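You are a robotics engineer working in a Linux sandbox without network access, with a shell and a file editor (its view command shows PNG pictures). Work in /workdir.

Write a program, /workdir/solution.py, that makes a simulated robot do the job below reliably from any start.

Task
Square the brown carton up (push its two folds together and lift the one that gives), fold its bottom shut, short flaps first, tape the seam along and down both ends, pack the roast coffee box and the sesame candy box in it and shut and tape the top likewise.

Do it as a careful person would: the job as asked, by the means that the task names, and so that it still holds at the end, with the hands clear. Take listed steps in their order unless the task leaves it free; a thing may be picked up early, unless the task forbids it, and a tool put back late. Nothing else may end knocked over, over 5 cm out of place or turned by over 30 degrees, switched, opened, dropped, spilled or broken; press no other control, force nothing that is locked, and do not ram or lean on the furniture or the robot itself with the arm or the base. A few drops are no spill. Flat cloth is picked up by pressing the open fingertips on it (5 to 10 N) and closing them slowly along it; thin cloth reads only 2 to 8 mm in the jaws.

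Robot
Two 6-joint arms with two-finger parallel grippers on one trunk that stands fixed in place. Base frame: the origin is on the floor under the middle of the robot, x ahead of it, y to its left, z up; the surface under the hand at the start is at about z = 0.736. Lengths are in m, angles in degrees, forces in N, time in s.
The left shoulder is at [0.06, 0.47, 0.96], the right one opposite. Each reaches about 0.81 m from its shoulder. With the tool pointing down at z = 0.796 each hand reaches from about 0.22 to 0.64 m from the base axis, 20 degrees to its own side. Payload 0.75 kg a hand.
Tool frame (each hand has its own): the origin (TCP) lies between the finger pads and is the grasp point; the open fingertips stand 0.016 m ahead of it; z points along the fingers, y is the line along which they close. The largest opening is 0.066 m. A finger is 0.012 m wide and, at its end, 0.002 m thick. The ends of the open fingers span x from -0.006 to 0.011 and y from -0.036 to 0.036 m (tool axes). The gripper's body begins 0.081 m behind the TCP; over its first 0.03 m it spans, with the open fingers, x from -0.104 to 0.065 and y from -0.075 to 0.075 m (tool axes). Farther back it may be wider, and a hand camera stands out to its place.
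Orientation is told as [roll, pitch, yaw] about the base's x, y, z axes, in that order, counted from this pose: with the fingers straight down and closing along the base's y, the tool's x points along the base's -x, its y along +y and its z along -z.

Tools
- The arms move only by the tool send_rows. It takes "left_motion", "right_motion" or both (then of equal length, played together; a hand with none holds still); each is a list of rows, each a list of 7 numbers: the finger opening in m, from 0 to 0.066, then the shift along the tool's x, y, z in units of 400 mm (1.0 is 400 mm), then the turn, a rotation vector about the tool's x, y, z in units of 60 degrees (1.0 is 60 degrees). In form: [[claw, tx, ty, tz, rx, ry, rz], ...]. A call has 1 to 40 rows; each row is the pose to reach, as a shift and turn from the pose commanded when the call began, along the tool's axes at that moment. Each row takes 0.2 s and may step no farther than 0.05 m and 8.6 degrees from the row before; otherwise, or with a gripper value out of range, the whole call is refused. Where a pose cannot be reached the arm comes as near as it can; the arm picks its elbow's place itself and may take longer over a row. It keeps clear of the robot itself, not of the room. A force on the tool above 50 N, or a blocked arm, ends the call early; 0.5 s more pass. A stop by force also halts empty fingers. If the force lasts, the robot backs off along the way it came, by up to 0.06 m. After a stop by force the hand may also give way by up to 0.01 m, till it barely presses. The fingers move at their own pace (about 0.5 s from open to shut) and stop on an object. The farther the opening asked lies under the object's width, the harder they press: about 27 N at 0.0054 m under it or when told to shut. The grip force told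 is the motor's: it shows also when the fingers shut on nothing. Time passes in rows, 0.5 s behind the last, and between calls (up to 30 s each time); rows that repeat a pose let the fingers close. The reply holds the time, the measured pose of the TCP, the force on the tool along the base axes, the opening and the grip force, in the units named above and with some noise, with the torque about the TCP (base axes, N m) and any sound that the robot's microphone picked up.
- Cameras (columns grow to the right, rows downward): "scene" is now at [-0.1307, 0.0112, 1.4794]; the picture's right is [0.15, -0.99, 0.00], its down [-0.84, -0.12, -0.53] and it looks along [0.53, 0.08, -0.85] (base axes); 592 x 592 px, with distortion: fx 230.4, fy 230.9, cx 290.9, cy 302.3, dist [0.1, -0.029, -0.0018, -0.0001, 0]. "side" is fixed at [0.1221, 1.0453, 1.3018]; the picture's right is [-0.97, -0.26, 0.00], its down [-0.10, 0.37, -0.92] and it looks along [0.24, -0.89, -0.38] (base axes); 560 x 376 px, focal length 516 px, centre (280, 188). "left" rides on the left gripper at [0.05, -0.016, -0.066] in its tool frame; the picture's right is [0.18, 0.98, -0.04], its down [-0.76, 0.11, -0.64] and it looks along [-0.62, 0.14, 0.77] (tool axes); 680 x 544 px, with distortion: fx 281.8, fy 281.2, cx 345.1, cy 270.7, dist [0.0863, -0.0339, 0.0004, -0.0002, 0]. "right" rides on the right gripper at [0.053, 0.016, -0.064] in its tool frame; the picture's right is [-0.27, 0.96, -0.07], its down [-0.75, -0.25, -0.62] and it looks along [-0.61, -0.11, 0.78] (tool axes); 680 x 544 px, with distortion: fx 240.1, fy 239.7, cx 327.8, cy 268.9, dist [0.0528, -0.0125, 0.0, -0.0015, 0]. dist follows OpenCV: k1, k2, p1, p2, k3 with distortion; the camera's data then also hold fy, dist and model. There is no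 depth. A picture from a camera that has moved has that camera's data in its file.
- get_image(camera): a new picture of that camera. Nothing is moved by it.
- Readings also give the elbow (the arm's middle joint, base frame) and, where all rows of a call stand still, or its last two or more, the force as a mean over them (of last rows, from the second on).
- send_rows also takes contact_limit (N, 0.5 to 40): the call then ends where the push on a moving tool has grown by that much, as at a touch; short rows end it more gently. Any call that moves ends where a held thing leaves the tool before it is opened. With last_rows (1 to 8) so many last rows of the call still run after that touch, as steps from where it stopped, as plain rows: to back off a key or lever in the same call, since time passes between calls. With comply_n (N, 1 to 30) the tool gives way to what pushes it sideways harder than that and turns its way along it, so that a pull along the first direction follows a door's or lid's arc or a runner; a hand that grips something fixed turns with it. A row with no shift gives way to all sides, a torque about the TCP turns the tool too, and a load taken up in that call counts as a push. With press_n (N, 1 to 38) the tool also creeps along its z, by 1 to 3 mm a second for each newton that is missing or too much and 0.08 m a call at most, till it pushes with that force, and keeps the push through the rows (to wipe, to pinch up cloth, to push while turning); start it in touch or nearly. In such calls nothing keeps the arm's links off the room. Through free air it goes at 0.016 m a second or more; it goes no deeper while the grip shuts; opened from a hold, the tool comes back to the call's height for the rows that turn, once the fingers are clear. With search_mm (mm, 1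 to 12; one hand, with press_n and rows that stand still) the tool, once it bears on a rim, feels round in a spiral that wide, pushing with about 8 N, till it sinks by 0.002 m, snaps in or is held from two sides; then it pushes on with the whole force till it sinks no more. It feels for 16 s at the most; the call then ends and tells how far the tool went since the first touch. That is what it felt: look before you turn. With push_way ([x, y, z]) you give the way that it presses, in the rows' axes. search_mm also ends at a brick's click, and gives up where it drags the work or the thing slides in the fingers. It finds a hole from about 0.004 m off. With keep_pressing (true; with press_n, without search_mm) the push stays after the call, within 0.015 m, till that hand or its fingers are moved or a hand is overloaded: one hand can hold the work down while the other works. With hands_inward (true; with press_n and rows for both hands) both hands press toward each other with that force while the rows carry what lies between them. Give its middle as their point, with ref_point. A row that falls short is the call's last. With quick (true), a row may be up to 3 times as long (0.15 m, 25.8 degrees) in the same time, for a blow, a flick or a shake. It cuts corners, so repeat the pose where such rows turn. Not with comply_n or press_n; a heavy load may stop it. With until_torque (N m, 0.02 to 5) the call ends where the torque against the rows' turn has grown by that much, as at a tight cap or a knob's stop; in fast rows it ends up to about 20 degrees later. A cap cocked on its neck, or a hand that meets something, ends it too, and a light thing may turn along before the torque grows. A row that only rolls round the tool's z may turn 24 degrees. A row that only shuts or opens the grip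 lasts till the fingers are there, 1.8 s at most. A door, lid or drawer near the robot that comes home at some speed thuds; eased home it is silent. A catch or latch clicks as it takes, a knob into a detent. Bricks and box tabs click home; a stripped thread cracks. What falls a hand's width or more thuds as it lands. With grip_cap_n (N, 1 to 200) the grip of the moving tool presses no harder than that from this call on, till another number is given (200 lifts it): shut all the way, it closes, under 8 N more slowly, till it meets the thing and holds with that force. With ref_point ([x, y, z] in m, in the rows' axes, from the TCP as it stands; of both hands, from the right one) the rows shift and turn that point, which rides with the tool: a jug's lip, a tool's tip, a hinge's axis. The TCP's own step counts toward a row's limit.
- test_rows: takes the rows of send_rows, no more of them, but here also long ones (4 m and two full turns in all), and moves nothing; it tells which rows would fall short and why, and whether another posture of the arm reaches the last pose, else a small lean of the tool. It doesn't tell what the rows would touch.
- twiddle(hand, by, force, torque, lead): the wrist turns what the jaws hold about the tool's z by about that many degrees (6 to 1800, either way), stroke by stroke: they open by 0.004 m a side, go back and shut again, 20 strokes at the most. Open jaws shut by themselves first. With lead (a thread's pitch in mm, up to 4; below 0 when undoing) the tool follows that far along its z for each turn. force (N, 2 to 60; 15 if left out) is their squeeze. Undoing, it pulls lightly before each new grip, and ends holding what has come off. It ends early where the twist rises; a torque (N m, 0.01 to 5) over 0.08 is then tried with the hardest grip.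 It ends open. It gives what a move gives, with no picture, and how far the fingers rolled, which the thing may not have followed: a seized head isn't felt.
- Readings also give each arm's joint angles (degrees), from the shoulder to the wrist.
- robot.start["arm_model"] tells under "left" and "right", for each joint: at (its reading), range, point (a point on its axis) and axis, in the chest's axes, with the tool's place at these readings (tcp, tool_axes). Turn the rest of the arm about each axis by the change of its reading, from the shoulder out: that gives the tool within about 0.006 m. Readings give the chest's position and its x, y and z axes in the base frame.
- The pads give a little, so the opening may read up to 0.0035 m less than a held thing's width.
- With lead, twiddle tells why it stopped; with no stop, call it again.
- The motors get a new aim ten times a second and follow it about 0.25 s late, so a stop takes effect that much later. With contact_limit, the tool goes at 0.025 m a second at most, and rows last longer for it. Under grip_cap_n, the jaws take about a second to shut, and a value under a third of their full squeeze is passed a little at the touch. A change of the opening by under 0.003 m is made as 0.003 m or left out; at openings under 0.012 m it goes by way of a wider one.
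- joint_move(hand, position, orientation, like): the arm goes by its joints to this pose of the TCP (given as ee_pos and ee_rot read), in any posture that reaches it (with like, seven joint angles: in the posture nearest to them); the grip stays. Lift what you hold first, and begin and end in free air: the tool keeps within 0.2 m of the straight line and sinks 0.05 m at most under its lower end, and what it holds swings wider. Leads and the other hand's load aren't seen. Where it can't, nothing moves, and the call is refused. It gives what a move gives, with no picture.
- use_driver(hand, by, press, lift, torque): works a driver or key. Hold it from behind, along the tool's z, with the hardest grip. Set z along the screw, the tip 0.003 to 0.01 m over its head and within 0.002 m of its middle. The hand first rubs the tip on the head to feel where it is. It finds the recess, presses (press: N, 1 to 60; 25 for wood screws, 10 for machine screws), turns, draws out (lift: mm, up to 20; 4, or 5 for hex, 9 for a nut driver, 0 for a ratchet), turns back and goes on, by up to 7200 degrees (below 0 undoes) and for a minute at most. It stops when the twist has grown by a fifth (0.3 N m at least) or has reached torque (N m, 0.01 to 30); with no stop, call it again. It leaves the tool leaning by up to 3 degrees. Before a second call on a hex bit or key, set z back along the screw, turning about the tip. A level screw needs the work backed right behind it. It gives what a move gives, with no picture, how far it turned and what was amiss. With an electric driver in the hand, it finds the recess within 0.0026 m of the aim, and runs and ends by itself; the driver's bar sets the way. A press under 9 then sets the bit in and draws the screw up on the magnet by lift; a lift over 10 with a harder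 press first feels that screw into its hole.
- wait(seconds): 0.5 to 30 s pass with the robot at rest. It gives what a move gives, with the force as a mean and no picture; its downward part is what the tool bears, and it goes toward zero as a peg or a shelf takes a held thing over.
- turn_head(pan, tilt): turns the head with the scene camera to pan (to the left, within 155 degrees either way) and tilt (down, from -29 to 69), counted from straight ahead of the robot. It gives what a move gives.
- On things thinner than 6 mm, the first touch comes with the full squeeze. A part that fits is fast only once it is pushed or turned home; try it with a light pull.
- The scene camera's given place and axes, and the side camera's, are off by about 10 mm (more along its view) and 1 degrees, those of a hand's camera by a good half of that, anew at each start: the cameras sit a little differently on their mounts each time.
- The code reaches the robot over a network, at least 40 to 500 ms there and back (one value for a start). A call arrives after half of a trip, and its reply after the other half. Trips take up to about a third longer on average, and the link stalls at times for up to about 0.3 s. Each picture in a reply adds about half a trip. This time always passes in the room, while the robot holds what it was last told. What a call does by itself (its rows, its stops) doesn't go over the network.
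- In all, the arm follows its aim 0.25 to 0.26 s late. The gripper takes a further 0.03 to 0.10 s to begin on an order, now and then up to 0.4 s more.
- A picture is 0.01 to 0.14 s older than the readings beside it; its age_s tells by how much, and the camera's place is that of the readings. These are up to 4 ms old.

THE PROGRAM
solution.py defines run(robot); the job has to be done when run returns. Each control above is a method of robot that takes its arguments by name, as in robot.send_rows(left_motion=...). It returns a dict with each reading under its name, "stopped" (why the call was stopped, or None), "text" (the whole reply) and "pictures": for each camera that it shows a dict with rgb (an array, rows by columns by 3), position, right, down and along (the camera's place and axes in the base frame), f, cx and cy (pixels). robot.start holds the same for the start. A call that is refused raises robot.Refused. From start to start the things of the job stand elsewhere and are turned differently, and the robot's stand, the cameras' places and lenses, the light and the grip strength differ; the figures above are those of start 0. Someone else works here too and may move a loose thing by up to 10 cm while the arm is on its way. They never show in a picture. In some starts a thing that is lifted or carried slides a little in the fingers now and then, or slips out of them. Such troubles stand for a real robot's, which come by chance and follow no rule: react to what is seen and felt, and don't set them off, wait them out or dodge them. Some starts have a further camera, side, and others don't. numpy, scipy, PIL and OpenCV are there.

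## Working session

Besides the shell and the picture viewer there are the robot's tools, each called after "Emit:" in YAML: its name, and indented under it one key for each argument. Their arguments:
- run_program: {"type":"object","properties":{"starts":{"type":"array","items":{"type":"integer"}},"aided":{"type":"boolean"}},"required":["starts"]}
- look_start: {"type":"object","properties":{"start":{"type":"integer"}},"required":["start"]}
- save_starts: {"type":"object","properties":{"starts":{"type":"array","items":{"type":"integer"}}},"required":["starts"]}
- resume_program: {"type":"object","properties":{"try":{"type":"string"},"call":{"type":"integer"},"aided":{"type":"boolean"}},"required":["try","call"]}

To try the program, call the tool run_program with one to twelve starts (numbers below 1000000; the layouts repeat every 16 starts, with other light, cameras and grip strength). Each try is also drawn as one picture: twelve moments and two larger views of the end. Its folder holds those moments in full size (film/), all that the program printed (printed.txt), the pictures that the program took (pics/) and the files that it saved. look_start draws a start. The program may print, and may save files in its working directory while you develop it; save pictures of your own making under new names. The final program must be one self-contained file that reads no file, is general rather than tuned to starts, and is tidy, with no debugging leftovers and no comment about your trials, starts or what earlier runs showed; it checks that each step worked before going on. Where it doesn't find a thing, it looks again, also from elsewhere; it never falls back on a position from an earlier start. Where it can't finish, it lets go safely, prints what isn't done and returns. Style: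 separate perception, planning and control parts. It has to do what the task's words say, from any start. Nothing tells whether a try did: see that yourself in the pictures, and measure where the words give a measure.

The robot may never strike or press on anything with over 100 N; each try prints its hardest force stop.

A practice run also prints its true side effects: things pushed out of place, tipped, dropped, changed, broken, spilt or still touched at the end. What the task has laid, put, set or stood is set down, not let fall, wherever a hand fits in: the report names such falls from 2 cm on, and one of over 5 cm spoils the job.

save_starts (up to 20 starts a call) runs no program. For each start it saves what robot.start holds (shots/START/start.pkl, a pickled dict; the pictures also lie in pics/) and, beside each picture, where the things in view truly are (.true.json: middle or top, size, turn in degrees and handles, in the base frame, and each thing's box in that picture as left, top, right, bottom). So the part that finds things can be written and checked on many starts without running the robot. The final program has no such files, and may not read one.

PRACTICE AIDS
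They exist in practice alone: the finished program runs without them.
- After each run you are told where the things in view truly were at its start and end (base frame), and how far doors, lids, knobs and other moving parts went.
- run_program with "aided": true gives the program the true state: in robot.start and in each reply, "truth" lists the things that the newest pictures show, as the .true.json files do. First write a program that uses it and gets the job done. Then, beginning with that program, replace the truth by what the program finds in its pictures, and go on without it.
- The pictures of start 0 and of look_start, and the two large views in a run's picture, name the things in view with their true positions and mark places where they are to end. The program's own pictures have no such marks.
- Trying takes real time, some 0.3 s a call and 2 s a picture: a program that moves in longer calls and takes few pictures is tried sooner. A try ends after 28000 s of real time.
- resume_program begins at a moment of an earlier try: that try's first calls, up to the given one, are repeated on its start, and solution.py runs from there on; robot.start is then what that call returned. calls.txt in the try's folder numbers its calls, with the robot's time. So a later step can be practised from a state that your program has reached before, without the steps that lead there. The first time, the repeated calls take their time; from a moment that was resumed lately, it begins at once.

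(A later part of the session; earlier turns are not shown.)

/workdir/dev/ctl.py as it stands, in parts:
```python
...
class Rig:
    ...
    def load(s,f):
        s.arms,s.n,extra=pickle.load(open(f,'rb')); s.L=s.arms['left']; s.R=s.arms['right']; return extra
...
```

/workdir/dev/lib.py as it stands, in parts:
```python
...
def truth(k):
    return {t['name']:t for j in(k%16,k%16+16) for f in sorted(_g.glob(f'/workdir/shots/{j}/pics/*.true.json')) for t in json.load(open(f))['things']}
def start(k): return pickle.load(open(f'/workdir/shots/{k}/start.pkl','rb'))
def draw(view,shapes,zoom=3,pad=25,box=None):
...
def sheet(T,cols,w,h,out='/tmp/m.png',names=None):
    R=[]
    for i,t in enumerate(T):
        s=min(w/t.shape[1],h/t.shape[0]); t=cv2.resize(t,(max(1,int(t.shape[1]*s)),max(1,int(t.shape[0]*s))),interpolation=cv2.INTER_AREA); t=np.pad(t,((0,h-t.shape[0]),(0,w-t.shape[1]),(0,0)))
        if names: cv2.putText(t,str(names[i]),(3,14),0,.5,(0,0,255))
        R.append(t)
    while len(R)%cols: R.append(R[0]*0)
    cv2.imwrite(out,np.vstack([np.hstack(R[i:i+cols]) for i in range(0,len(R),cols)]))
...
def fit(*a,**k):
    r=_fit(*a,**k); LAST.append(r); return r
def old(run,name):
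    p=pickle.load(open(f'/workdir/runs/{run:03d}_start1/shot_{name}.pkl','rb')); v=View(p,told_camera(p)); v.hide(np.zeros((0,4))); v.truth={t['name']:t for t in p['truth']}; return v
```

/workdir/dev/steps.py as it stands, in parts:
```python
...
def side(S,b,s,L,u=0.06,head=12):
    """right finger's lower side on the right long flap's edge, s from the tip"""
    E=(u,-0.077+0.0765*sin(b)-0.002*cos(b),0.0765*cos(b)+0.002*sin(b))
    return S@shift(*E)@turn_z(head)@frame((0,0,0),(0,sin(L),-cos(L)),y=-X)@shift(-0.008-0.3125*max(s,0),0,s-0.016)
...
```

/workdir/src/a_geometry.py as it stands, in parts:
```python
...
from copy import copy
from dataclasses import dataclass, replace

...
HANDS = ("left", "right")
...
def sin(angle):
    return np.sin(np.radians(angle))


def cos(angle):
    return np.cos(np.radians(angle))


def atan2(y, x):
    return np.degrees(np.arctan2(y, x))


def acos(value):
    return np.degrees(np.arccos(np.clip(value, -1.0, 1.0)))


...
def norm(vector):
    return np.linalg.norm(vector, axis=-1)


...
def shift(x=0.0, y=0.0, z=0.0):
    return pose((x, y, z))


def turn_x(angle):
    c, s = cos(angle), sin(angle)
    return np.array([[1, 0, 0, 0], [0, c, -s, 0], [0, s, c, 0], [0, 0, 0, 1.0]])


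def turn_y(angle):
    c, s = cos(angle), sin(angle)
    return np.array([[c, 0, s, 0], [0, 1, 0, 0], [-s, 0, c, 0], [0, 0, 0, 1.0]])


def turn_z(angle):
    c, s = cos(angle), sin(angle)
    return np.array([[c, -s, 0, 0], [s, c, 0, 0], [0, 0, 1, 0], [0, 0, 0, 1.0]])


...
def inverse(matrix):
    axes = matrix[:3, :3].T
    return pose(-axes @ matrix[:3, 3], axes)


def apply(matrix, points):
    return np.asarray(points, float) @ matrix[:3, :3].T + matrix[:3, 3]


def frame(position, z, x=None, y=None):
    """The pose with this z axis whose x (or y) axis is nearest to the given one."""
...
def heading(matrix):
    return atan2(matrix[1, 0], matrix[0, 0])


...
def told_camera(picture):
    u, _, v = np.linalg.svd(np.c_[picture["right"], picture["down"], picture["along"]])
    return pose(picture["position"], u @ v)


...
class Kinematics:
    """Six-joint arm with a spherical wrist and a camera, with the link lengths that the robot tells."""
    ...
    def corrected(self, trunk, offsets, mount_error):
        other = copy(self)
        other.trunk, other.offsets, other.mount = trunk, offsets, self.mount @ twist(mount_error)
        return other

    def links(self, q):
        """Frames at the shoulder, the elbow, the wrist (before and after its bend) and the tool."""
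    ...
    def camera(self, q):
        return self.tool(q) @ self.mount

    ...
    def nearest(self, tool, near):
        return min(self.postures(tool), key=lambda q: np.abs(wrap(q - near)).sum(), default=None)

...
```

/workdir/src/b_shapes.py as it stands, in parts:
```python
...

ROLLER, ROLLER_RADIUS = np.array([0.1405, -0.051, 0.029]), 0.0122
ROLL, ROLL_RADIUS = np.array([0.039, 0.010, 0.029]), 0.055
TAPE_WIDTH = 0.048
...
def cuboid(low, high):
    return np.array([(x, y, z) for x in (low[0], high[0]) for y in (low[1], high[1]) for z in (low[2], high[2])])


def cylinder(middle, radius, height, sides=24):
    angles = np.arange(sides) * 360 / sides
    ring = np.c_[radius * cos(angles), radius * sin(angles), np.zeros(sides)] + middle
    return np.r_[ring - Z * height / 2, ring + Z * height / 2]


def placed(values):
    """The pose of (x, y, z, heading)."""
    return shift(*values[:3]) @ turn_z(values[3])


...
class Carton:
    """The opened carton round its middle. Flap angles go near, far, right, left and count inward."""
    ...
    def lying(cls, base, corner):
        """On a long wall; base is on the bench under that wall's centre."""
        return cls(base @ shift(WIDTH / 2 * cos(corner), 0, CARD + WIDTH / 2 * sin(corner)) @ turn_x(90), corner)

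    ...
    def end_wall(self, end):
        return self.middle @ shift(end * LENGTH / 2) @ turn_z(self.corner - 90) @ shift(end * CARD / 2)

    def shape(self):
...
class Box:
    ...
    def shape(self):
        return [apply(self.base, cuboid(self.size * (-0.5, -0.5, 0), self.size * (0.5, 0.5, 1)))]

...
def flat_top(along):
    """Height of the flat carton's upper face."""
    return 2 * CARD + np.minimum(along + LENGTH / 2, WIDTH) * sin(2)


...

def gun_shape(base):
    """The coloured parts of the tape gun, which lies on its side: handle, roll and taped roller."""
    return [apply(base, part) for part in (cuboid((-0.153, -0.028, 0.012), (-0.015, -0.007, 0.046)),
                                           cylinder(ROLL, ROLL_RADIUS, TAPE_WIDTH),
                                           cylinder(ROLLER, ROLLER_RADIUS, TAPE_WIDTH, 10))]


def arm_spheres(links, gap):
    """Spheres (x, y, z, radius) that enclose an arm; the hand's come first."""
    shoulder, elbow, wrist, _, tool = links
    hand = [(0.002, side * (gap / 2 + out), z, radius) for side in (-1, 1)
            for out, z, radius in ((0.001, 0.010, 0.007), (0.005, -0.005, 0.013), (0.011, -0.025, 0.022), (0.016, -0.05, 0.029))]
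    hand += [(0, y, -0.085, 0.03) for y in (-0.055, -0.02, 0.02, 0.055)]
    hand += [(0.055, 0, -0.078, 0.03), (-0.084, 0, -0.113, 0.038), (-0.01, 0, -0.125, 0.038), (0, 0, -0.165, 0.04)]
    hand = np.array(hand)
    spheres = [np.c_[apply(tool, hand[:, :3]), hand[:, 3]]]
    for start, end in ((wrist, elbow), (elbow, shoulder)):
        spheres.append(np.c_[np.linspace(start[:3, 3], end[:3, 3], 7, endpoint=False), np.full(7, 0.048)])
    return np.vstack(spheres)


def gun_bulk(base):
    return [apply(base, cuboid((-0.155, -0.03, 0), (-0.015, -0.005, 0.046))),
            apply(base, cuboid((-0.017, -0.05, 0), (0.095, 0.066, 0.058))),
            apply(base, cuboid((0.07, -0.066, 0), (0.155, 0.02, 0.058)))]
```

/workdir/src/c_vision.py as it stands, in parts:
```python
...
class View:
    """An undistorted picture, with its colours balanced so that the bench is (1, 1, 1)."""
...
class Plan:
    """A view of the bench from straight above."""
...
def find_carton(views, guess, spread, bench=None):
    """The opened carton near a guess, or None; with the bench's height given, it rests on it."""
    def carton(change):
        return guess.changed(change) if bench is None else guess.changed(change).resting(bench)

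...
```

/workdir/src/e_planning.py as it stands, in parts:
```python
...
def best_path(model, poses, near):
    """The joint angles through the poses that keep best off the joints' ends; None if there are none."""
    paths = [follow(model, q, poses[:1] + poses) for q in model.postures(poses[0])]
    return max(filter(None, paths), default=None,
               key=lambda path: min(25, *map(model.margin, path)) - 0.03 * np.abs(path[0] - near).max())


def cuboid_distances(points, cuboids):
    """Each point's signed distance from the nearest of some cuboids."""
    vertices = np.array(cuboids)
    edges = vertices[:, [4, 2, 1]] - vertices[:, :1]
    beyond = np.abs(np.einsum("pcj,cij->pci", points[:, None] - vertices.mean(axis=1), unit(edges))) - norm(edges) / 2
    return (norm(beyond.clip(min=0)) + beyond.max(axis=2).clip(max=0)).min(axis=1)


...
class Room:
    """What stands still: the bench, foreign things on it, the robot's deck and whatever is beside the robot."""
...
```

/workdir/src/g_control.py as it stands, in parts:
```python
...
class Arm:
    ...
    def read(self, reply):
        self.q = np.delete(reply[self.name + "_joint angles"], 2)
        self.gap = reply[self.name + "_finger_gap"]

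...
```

```bash
cd /workdir/dev; cat > t_gun.py <<'E'
from lib import *
import glob
s=start(1); K=Kinematics('right',s); ref=pickle.load(open('cal1.pkl','rb')); R=K.corrected(ref['trunk'],ref['right']['off'],np.zeros(6)); R.mount=ref['right']['cam']; V=[]
for f in sorted(glob.glob('../runs/014_start1/pics/*right.json'))[:5]:
    p=json.load(open(f)); p['rgb']=cv2.imread(f[:-4]+'png')[...,::-1]; V.append(View(p,R.camera(K.nearest(told_camera(p)@inverse(K.mount),PARKED))))
V.append(old(38,'atgun'))
t=truth(1)['red tape gun']
sh=lambda a:gun_shape(placed(a)); g=np.r_[t['centre'][:2],.7427,t['yaw']]
for v in V: r=fit([v],sh,g,(.02,.02,0,5)); print(r)
r=fit(V[:5],sh,g,(.02,.02,0.002,5)); print(r)
sheet([draw(v,[sh(r.values)],2) for v in V],3,600,480)
def sh2(a): return [apply(placed(a),p) for p in(cuboid(a[4:7],a[7:10]),cylinder(np.r_[ROLL[:2],a[10]],a[11],a[12]))]
r=fit(V[:5],sh2,np.r_[g,-.153,-.028,.012,-.024,-.007,.046,.029,.055,.048],(.02,.02,0,0)+(.003,)*9); print(r.values*1e3,r.support)
E
python3 t_gun.py
```

```text
Fit(values=array([ 0.487, -0.407,  0.743, 13.845]), support=0.8245614035087719, points=94)
Fit(values=array([ 0.485, -0.402,  0.743, 12.39 ]), support=0.20930232558139536, points=9)
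Fit(values=array([ 0.488, -0.407,  0.743, 14.   ]), support=0.0, points=0)
Fit(values=array([ 0.485, -0.405,  0.743, 13.864]), support=0.32, points=32)
Fit(values=array([ 0.487, -0.41 ,  0.743, 14.082]), support=0.23809523809523808, points=20)
Fit(values=array([ 0.487, -0.406,  0.743, 13.731]), support=0.6222222222222222, points=84)
Fit(values=array([ 0.486, -0.407,  0.744, 13.938]), support=0.4380952380952381, points=138)
[  484.823  -408.537   742.7   14000.     -148.833   -26.75     15.183   -20.13     -5.757    44.714    31.868    54.07     48.383] 0.735973597359736
```

View /tmp/m.png

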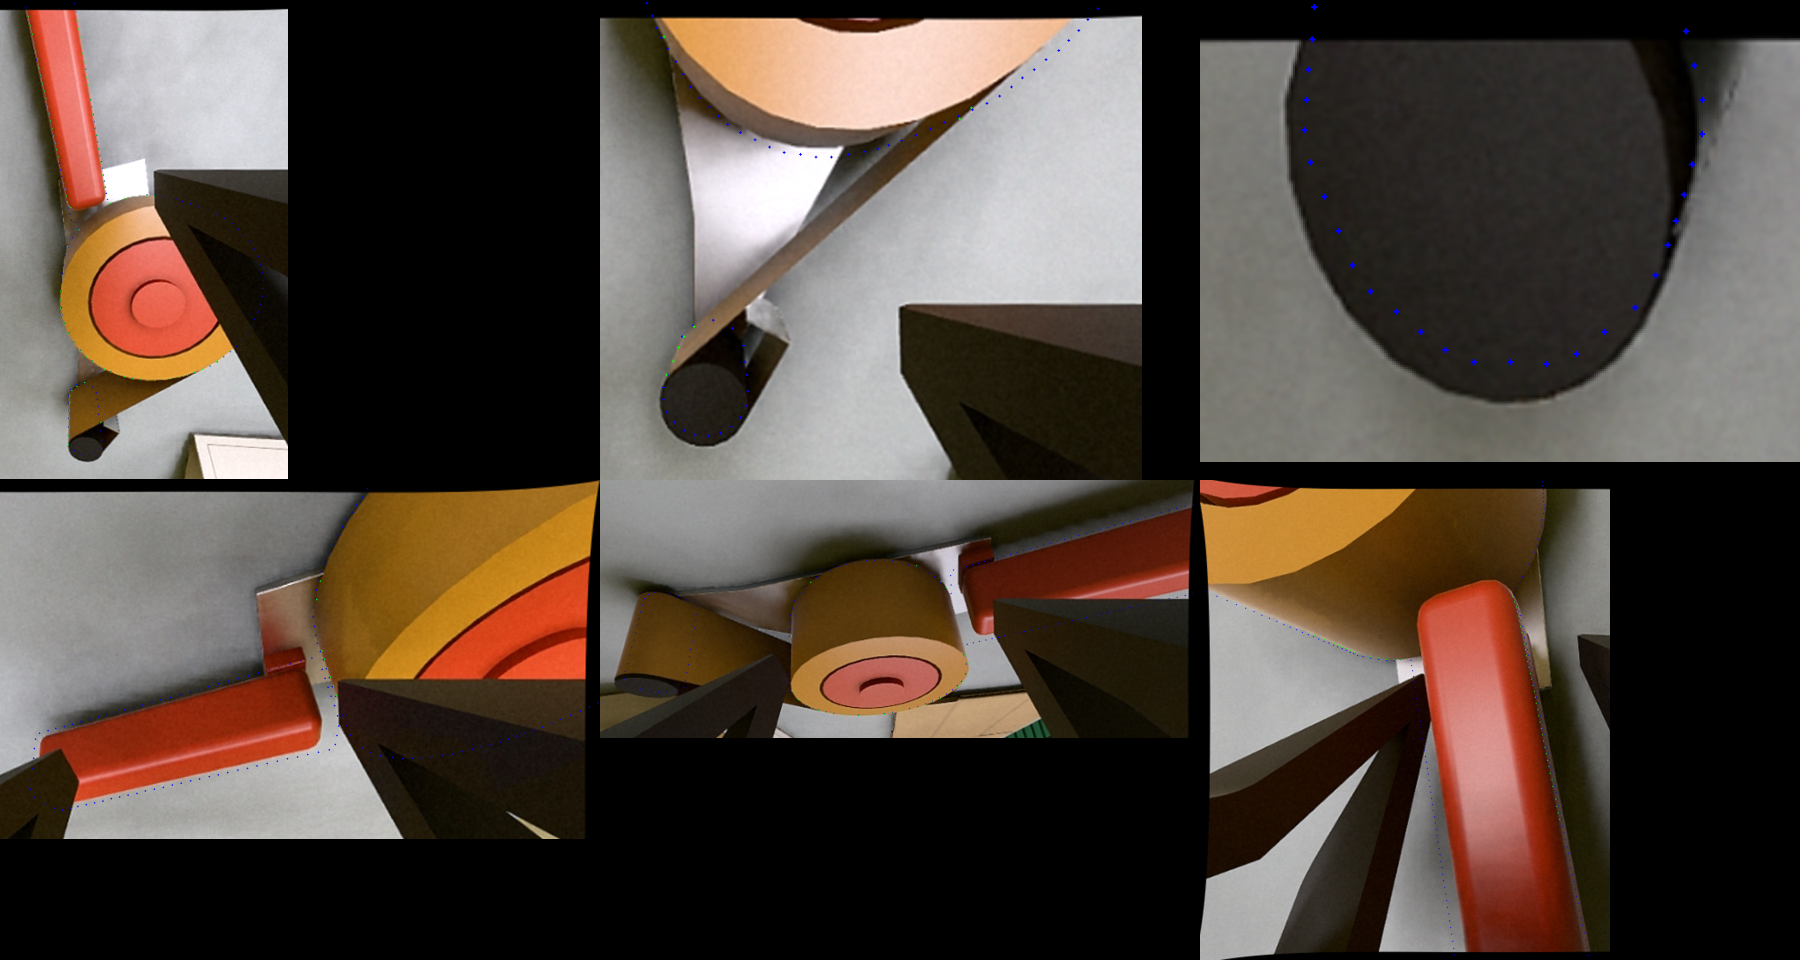

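```bash
cd /workdir/dev; sed -i '/^for v in V: r=/,$d' t_gun.py; cat >> t_gun.py <<'E'
def rounded(lo,hi,c): return np.vstack([cuboid(np.add(lo,c*(1-e)),np.subtract(hi,c*(1-e))) for e in np.eye(3)])
def sh2(a):
    roll=cylinder(a[11:14],a[14],.048); roller=cylinder(np.r_[a[15:17],a[13]],.0122,.048,12)
    return [apply(placed(a),p) for p in(rounded(a[4:7],a[7:10],a[10]),roll,np.r_[roller[[0,1,12,13]],roll[[2,26]]],roller)]
x=np.r_[g,-.152,-.0285,.013,-.023,-.0065,.046,.003,.036,.009,.031,.054,.1405,-.051]
for i in range(2): r=fit(V[:5],sh2,x,(0,)*4+(.002,)*13,8); x=r.values; print(r.values[4:]*1e3,r.support)
sheet([draw(v,[sh2(r.values)],2) for v in V],3,600,480)
E
python3 t_gun.py
```

```text
[-154.794  -27.54    12.055  -22.933   -6.329   46.623    3.43    35.316    8.939   31.736   53.906  140.717  -51.859] 0.4686192468619247
[-154.983  -27.545   11.864  -22.89    -6.323   46.749    3.643   35.313    8.937   31.745   53.904  140.703  -51.87 ] 0.4716981132075472
```

```bash
cd /workdir; python3 - <<'E'
s=open('src/b_shapes.py').read()
i=s.index('def gun_shape'); j=s.index('def arm_spheres')
k=s.index('def gun_bulk')
bulk=s[k:]
s=s[:i]+'''def gun_shape(base):
    """The coloured parts of the tape gun, which lies on its side: handle, roll, roller and the tape between them."""
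    handle = np.vstack([cuboid((-0.154, -0.0277, 0.012) + bevel, (-0.023, -0.0063, 0.0466) - bevel)
                        for bevel in 0.0035 * (1 - np.eye(3))])
    roll, roller = cylinder(ROLL, ROLL_RADIUS, TAPE_WIDTH), cylinder(ROLLER, ROLLER_RADIUS, TAPE_WIDTH, 12)
    return [apply(base, part) for part in (handle, roll, roller, np.r_[roller[[7, 19]], roll[[1, 25]]])]


'''+bulk+'\n\n'+s[j:k].rstrip()+'\n'
s=s.replace('np.array([0.1405, -0.051, 0.029]), 0.0122','np.array([0.1405, -0.0515, 0.0315]), 0.0122').replace('np.array([0.039, 0.010, 0.029]), 0.055','np.array([0.0355, 0.009, 0.0315]), 0.054')
open('src/b_shapes.py','w').write(s)
E
cd dev; sed -i '/^def rounded/,$d' t_gun.py; cat >> t_gun.py <<'E'
for v in V: r=fit([v],sh,g,(.02,.02,0,5)); print(r)
T=[draw(v,[sh(g)],2) for v in (V[0],V[1],V[4])]
def trc(v):
    t=v.truth['brown carton']; w=v.truth.get('brown carton left wall'); return t['centre'],t['yaw'],t['tilt'],w and w['now']
zt=.7427; E=shift(.37,0,0)@turn_z(-25); S=(.02,.02,0,0,0,6,0,0,0,0,0)
for run,n,c,sp in((55,'pressed',Carton.lying(placed((.4,.04,zt,-100)),88),(.02,.02,0,0,0,5,6,0,0,0,0)),(55,'pinched',Carton(E,60),(.02,.02,0,3,3,10,10,3,3,3,3)),(50,'packed',Carton(E,90,(0,0,-43,-10),90),(.02,.02,0,0,0,6,2,3,3,5,5)),(52,'held',Carton(E,90,(90,)*4,90),S),(52,'away',Carton(E,90,(90,)*4,90),S),(35,'held',Carton(E,90,(90,)*4,0),S)):
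    v=old(run,n); t0=time.time(); r=find_carton([v],c,sp,zt) or c; print(n,LAST[-1].support,LAST[-1].points,apply(r.middle,-.077*np.array([cos(r.corner),sin(r.corner),0])),heading(r.middle).round(1),round(r.corner,1),np.round(r.upper),trc(v),f'{time.time()-t0:.1f}s'); T.append(draw(v,[r.shape()],4))
sheet(T,3,600,420)
E
python3 t_gun.py
```

```text
Fit(values=array([ 0.489, -0.407,  0.743, 14.072]), support=0.8956521739130435, points=103)
Fit(values=array([ 0.488, -0.405,  0.743, 13.197]), support=0.7160493827160493, points=58)
Fit(values=array([ 0.488, -0.407,  0.743, 14.   ]), support=0.0, points=0)
Fit(values=array([ 0.488, -0.407,  0.743, 14.112]), support=0.5285714285714286, points=37)
Fit(values=array([ 0.488, -0.407,  0.743, 13.801]), support=0.7586206896551724, points=88)
Fit(values=array([ 0.488, -0.407,  0.743, 13.955]), support=0.73, points=73)
pressed 0.9747474747474747 193 [0.393 0.02  0.745] -100.6 94.4 [0. 0. 0. 0.] ([0.392, 0.018, 0.745], -101.0, 0, 94.5) 0.1s
pinched 0.49137931034482757 57 [0.304 0.003 0.871] -27.2 47.8 [-2. -5. -2. -1.] ([0.326, -0.003, 0.861], -28.0, 77, 49.7) 0.8s
packed 0.9728260869565217 179 [ 0.351 -0.066  0.795] -24.2 91.2 [ -1.  -0. -43.  -8.] ([0.351, -0.069, 0.795], 155.0, 90, 87.8) 0.1s
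held 0.8553719008264463 207 [ 0.345 -0.056  0.795] -24.9 90.0 [90. 90. 90. 90.] ([0.346, -0.06, 0.795], 154.0, 90, 87.8) 0.1s
away 0.9323308270676691 248 [ 0.344 -0.056  0.795] -25.2 90.0 [90. 90. 90. 90.] ([0.345, -0.059, 0.795], 154.0, 90, 87.8) 0.1s
held 0.7397260273972602 162 [ 0.348 -0.062  0.87 ] -23.7 90.0 [90. 90. 90. 90.] ([0.343, -0.062, 0.869], -24.0, 90, 87.8) 0.3s
```

View /tmp/m.png

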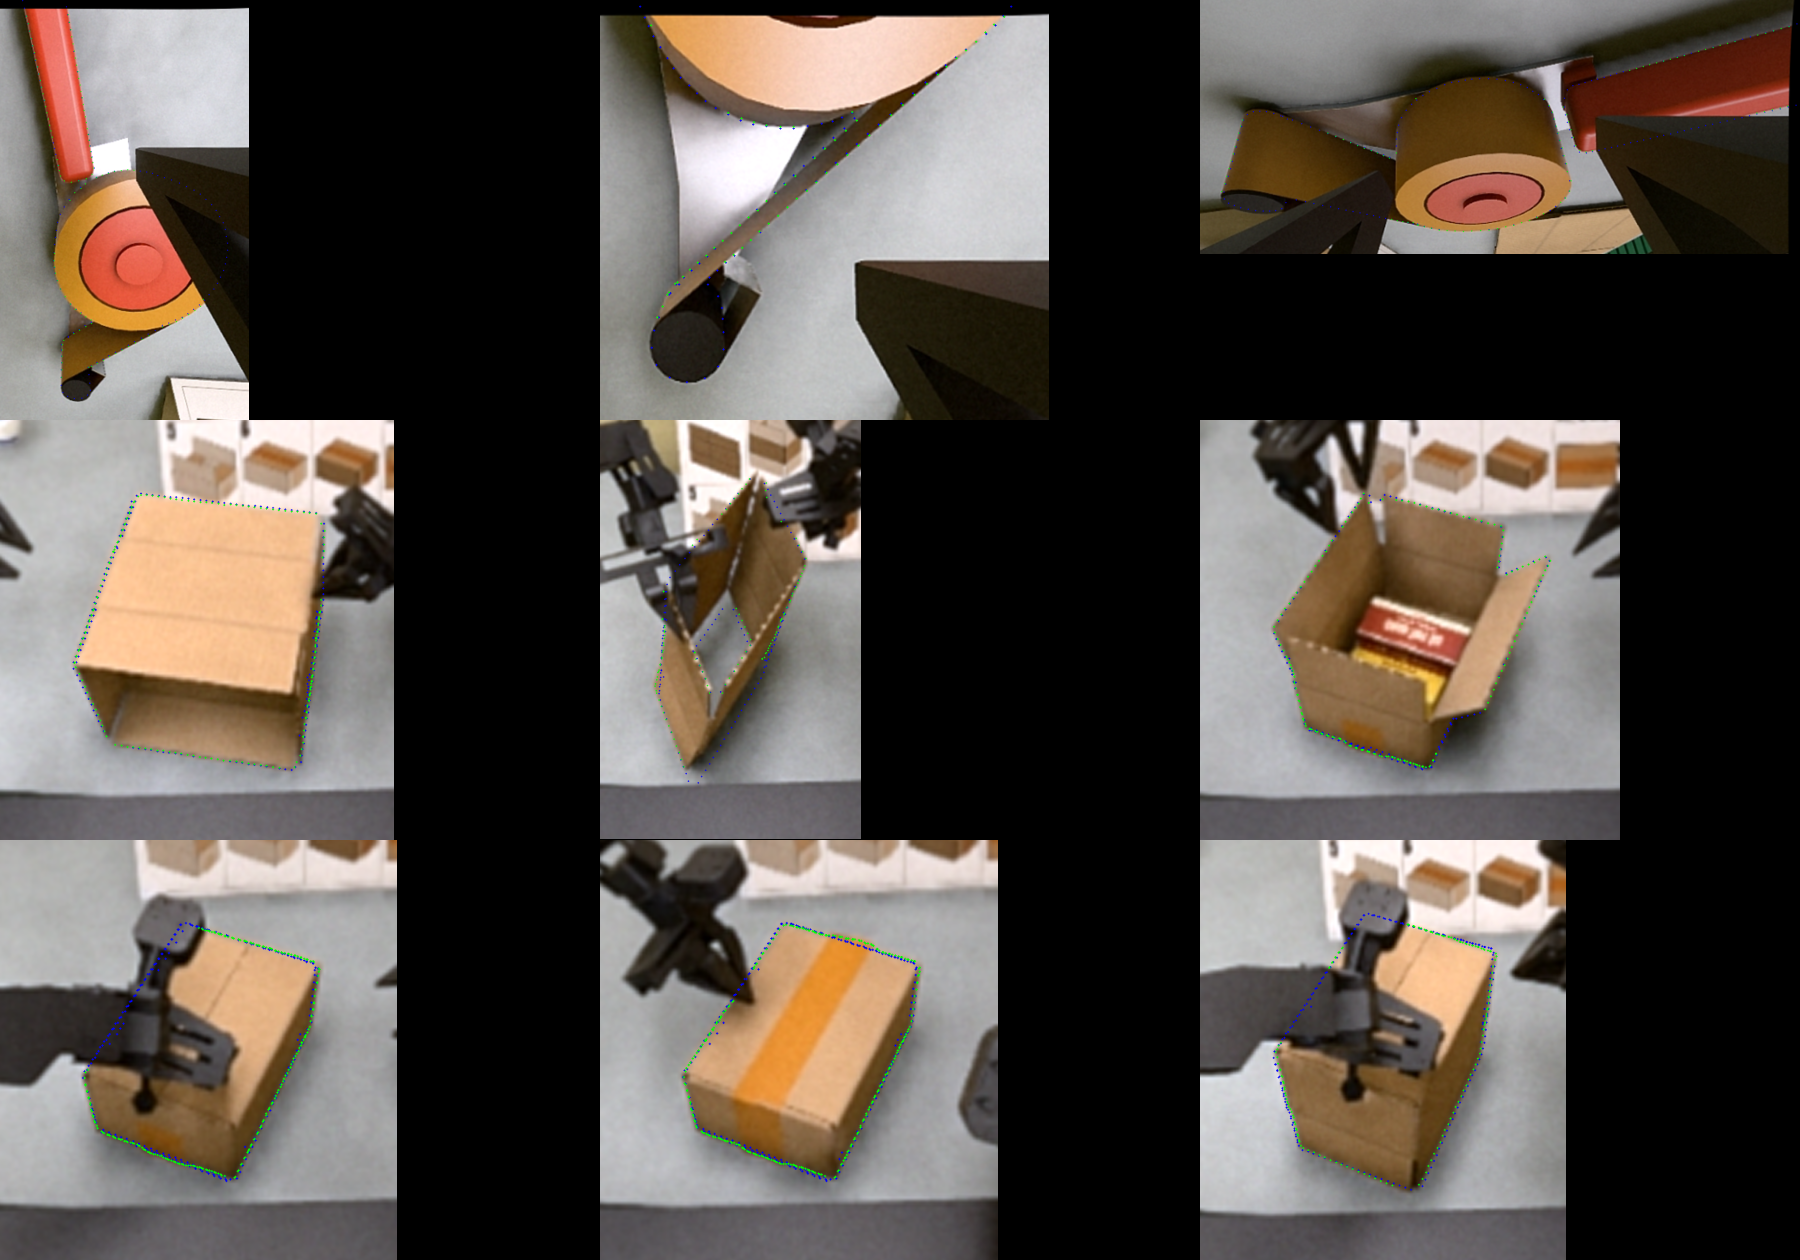

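```bash
cd /workdir; cat > src/f_poses.py <<'E'


# ----------------------------------------------------------------------------
# Planning: where the hands go. On the standing carton x points to its far end, y to its left
# ----------------------------------------------------------------------------

TIP = 0.016
WORK_HEADING = -25.0
TAIL = 0.046
GUN_GRIP = frame((-0.044, -0.017, 0.022), (sin(42), 0, -cos(42)), x=X)


def raised(matrix, height):
    return shift(z=height) @ matrix


def backed(tool, distance):
    return tool @ shift(z=-distance)


def fingertips(position, z, x):
    return frame(position, z, x=x) @ shift(-0.0025, 0, -TIP)


def flat_middle(base):
    return base @ shift(WIDTH / 2)


def opening_base(place):
    """Where the flat carton is opened, for a work place."""
    return placed((max(0.40, place[0, 3] + 0.01), place[1, 3] + 0.04, place[2, 3], -100))


def pressing(base, point, outward, lean):
    """Open fingertips pressed on the flat carton, the hand leaning outward."""
    depth = flat_top(apply(inverse(base), point)[0]) - 0.002
    return fingertips(np.r_[point[:2], base[2, 3] + depth], -sin(lean) * outward - cos(lean) * Z, outward)


def at_left_fold(base, out=0.0, height=0.003, lean=38):
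    return base @ fingertips((-LENGTH / 2 - 0.0016 - out, 0, height), (sin(lean), 0, -cos(lean)), -Y)


def at_right_fold(base, corner, out=0.0, lean=38):
    along, height = LENGTH / 2 + WIDTH * cos(corner) + 0.0016 + out, 0.0028 + (WIDTH + 0.0025) * sin(corner)
    return base @ fingertips((along, 0, height), (-sin(lean), 0, -cos(lean)), -Y)


def pinching(carton, end, lean, along=0.01, height=0.103):
    """The hold on an upright short flap: end is -1 for the near one, and the hand leans toward the left wall."""
    return carton.end_wall(end) @ frame((0, along, height), (0, -sin(lean), -cos(lean)), x=-Y)


def leaning(rim, point, far, left, x=-Y):
    """Fingertips at a point over the carton, the hand leaning so far toward its far end and its left side."""
    return rim @ fingertips(point, (-sin(far) / cos(far), -sin(left) / cos(left), -1), x)


def on_flap(angle, radius, off):
    """How far inward and upward of its hinge a point off a flap's outer face lies."""
    return radius * sin(angle) - off * cos(angle), radius * cos(angle) + off * sin(angle)


def on_near_flap(rim, angle, radius):
    inward, up = on_flap(angle, radius, 0.003)
    return leaning(rim, (inward - 0.112, 0.008, up - CARD), -min(26, angle / 2 + 5), 10) @ shift(y=-OPEN / 2)


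def on_far_flap(rim, angle, radius):
    inward, up = on_flap(angle, radius, 0.003)
    return leaning(rim, (0.112 - inward, -0.015, up - CARD), 24, angle / 4 - 45) @ shift(y=-0.026)


def on_short_flaps(rim, left):
    """The open left hand holds the far flap down with one fingertip and the near one with the other finger's side."""
    return leaning(rim, (0.048, 0.017, -0.008), -24, left) @ shift(y=OPEN / 2)


def on_right_flap(rim, angle, radius, dip, along=0.015):
    """The open right hand's upper fingertip on the long flap; its lower one ends up beside the wall."""
    inward, up = on_flap(angle, radius, 0.002)
    return (rim @ frame((along, inward - 0.077, up), (0, cos(dip), -sin(dip)), x=-X)
            @ turn_y(9) @ shift(-0.001, -OPEN / 2 - 0.001, -TIP))


def on_left_flap(rim, angle, radius, along=0.0):
    """The open left hand's outer fingertip on the long flap; its other one ends up beyond the seam."""
    across = 0.081 - radius * sin(angle) + 0.002 * cos(angle) - OPEN / 2
    return leaning(rim, (along, across, radius * cos(angle) + 0.005 * sin(angle)), -35, 0, x=-X)


def beside_seam(rim, height):
    return leaning(rim, (-0.02, 0.06, height), 0, 42, x=Y)


def splaying(rim, side, angle):
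    """The hold on a long flap that is bent outward; side is 1 for the left one."""
    hinge = rim @ shift(-side * 0.04, side * (SIDE - CARD / 2)) @ turn_x(-side * angle)
    return hinge @ frame((0, 0, 0.06), (side * sin(16), 0, -cos(16)), x=-X)


def rolling(rim, along, height, tilt):
    """The gun's pose with its roller at a point over the seam; it tilts its nose toward the near end."""
    return rim @ frame((along, 0, height), -Y, x=sin(tilt) * X - cos(tilt) * Z) @ shift(*-ROLLER)


def clamping(foot, side, turn, height, out=0.0):
    """Fingertips on the long walls: the left pair turns the carton about the right ones."""
    if side < 0:
        return foot @ frame((0, -SIDE - out, height - 0.003), Y, x=-Z) @ turn_y(28) @ shift(0.003, 0, -TIP)
    return foot @ shift(z=height) @ turn_y(turn) @ frame((0, SIDE + out, 0), -Y, x=-X) @ shift(-0.001, 0, -TIP)


def box_grip(size, along=-0.022, tilt=15, lean=0):
    """The tool's pose on a box, across its width; it tilts toward the box's x axis."""
    return shift(along, 0, size[2] - 0.008) @ turn_x(lean) @ frame((0, 0, 0), (-sin(tilt), 0, -cos(tilt)), x=X)


def low_spheres(model, side, place):
    """The room that an arm takes up near the bench while it works at the place."""
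    base = opening_base(place)
    tools = [at_left_fold(base, 0.03, lean=44) if side > 0 else at_right_fold(base, 2, 0.015),
             clamping(place, side, 0, 0.09, 0.03), clamping(place, side, 180, 0.086)]
    postures = [model.nearest(tool, PARKED) for tool in tools]
    return np.vstack([arm_spheres(model.links(q), 0.0) for q in postures if q is not None])


def choose_place(room, right_model, gun):
    """The foot of the standing carton: within easy reach, well on the bench, and clear of other things."""
    def cost(place):
        overhang = 0.10 - Plan.at(room.inside, place[:3, 3])[0]
        crowding = 0.03 - Plan.at(room.clear, apply(place, [(0.19, 0, 0), (0.23, 0, 0)])).mean()
        spheres = low_spheres(right_model, -1, place)
        grazing = (spheres[:, 3] + 0.015 - cuboid_distances(spheres[:, :3], gun_bulk(gun))).max()
        return norm(place[:2, 3] - (0.375, 0)) + 8 * max(overhang, 0) + 3 * max(crowding, 0) + 3 * max(grazing, 0)

    return min((placed((x, y, room.bench, WORK_HEADING))
                for x in np.arange(0.355, 0.44, 0.01) for y in np.arange(0, 0.041, 0.01)), key=cost)


def parking_places(room, left_model, place, box, others):
    """Poses for a box, beside the work place and pointing at the left shoulder; the roomiest come first."""
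    busy, scored = low_spheres(left_model, 1, place), []
    for x, y in np.mgrid[0.29:0.62:0.015, 0.27:0.56:0.015].reshape(2, -1).T:
        base = placed((x, y, room.bench, atan2(left_model.shoulder[1] - y, left_model.shoulder[0] - x)))
        solids = replace(box, base=base).shape()
        rim = apply(base, [(along, across, 0.02) for along in (-0.065, 0, 0.065) for across in (-0.03, 0.03)])
        gaps = [Plan.at(room.inside, rim).min() + 0.015, Plan.at(room.clear, rim).min() - 0.04,
                (cuboid_distances(busy[:, :3], solids) - busy[:, 3]).min(), cuboid_distances(rim, others).min() - 0.03]
        scored.append((min(*gaps, 0.035) - 0.01 * x, base))
    return [base for score, base in sorted(scored, key=lambda item: -item[0]) if score > 0]


def box_grasps(model, box, clearance, tilts, leans=(0,), alongs=(-0.022,)):
    """Ways to take a box, as (box turned so that the hand tilts along its x axis, grip); the best come first."""
    scored = []
    for turn, tilt, lean, along in product((0, 180), tilts, leans, alongs):
        turned, grip = replace(box, base=box.base @ turn_z(turn)), box_grip(box.size, along, tilt, lean)
        tool = turned.base @ grip
        path = best_path(model, [backed(tool, 0.09), tool, raised(tool, 0.04)], PARKED)
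        if path and path[-1][2] > 22:
            gap = min(clearance(arm_spheres(model.links(q), OPEN)[8:]).min() for q in path)
            score = 600 * min(gap, 0.02) - 0.1 * abs(tilt - 15) - abs(lean) - 100 * abs(along) - 0.03 * abs(path[-1][5])
            if gap > 0:
                scored.append((score, turned, grip))
    return [item[1:] for item in sorted(scored, key=lambda item: -item[0])]
E
sed -i 's/^from dataclasses import dataclass, replace/from dataclasses import dataclass, replace\nfrom itertools import product/' src/a_geometry.py
cd dev; cat > t_grasp.py <<'E'
from lib import *
s=start(0); K={h:Kinematics(h,s) for h in HANDS}
for k in range(16):
    t=truth(k); B={n:Box(n,placed(np.r_[t[n]['centre'][:2],t[n]['foot_top_z'][0],t[n]['yaw']]),np.array(t[n]['size'])) for n in BOX_SIZES}; o=''
    for n,b in B.items():
        oth=[x for m,c in B.items() if m!=n for x in c.shape()]
        cl=lambda S:cuboid_distances(S[:,:3],oth+[Room.DECK])-S[:,3]
        gap=cuboid_distances(apply(b.base,[(x,y*b.size[1]/2,.02) for x in np.linspace(-.5,.5,9)*b.size[0] for y in(-1,0,1)]),oth).min()
        for h in HANDS:
            G=box_grasps(K[h],b,cl,(0,15,30,45,58),(0,-8,8),(0,-.025,.025))
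            o+=f" | {n.split()[1][:3]} {h[0]} {len(G)}"+(f" {G[0][1][0,3]:.3f} t{acos(-G[0][1][2,2]):.0f} l{G[0][1][1,2]:.1f}" if G else '')
    print(k,f'gap {gap:.3f}',o)
E
time python3 t_grasp.py
```

```text
0 gap 0.072  | can l 58 0.000 t15 l0.0 | can r 0 | cof l 32 0.000 t15 l0.0 | cof r 0
1 gap 0.097  | can l 78 0.000 t15 l0.0 | can r 0 | cof l 33 0.000 t15 l0.0 | cof r 0
2 gap 0.170  | can l 58 0.000 t15 l0.0 | can r 11 0.000 t17 l-0.1 | cof l 25 0.000 t30 l0.0 | cof r 0
3 gap 0.051  | can l 20 0.000 t15 l0.0 | can r 0 | cof l 68 0.000 t15 l0.0 | cof r 0
4 gap 0.120  | can l 75 0.000 t15 l0.0 | can r 0 | cof l 0 | cof r 7 0.025 t45 l0.0
5 gap 0.137  | can l 44 0.000 t15 l0.0 | can r 0 | cof l 90 0.000 t15 l0.0 | cof r 0
6 gap 0.060  | can l 63 0.000 t15 l0.0 | can r 0 | cof l 88 0.000 t15 l0.0 | cof r 32 0.000 t15 l0.0
7 gap 0.105  | can l 0 | can r 16 0.000 t45 l0.0 | cof l 54 0.000 t15 l0.0 | cof r 32 0.000 t15 l0.0
8 gap 0.044  | can l 61 0.000 t15 l0.0 | can r 7 0.000 t17 l-0.1 | cof l 35 0.000 t15 l0.0 | cof r 25 0.000 t30 l0.0
9 gap 0.222  | can l 54 0.000 t15 l0.0 | can r 0 | cof l 28 0.000 t30 l0.0 | cof r 0
10 gap 0.046  | can l 88 0.000 t15 l0.0 | can r 14 0.000 t45 l0.0 | cof l 90 0.000 t15 l0.0 | cof r 0
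11 gap 0.019  | can l 75 0.000 t15 l0.0 | can r 28 0.000 t15 l0.0 | cof l 41 0.000 t15 l0.0 | cof r 0
12 gap 0.026  | can l 10 0.000 t15 l0.0 | can r 0 | cof l 50 0.000 t15 l0.0 | cof r 43 0.000 t15 l0.0
13 gap 0.083  | can l 55 0.000 t15 l0.0 | can r 0 | cof l 66 0.000 t15 l0.0 | cof r 25 0.000 t30 l0.0
14 gap 0.058  | can l 20 0.000 t15 l0.0 | can r 21 0.000 t15 l0.0 | cof l 47 0.000 t15 l0.0 | cof r 22 0.000 t15 l0.0
15 gap 0.058  | can l 42 0.000 t0 l0.0 | can r 0 | cof l 90 0.000 t15 l0.0 | cof r 21 0.000 t45 l0.0
real	0m8.448s
user	0m8.228s
sys	0m0.066s
```

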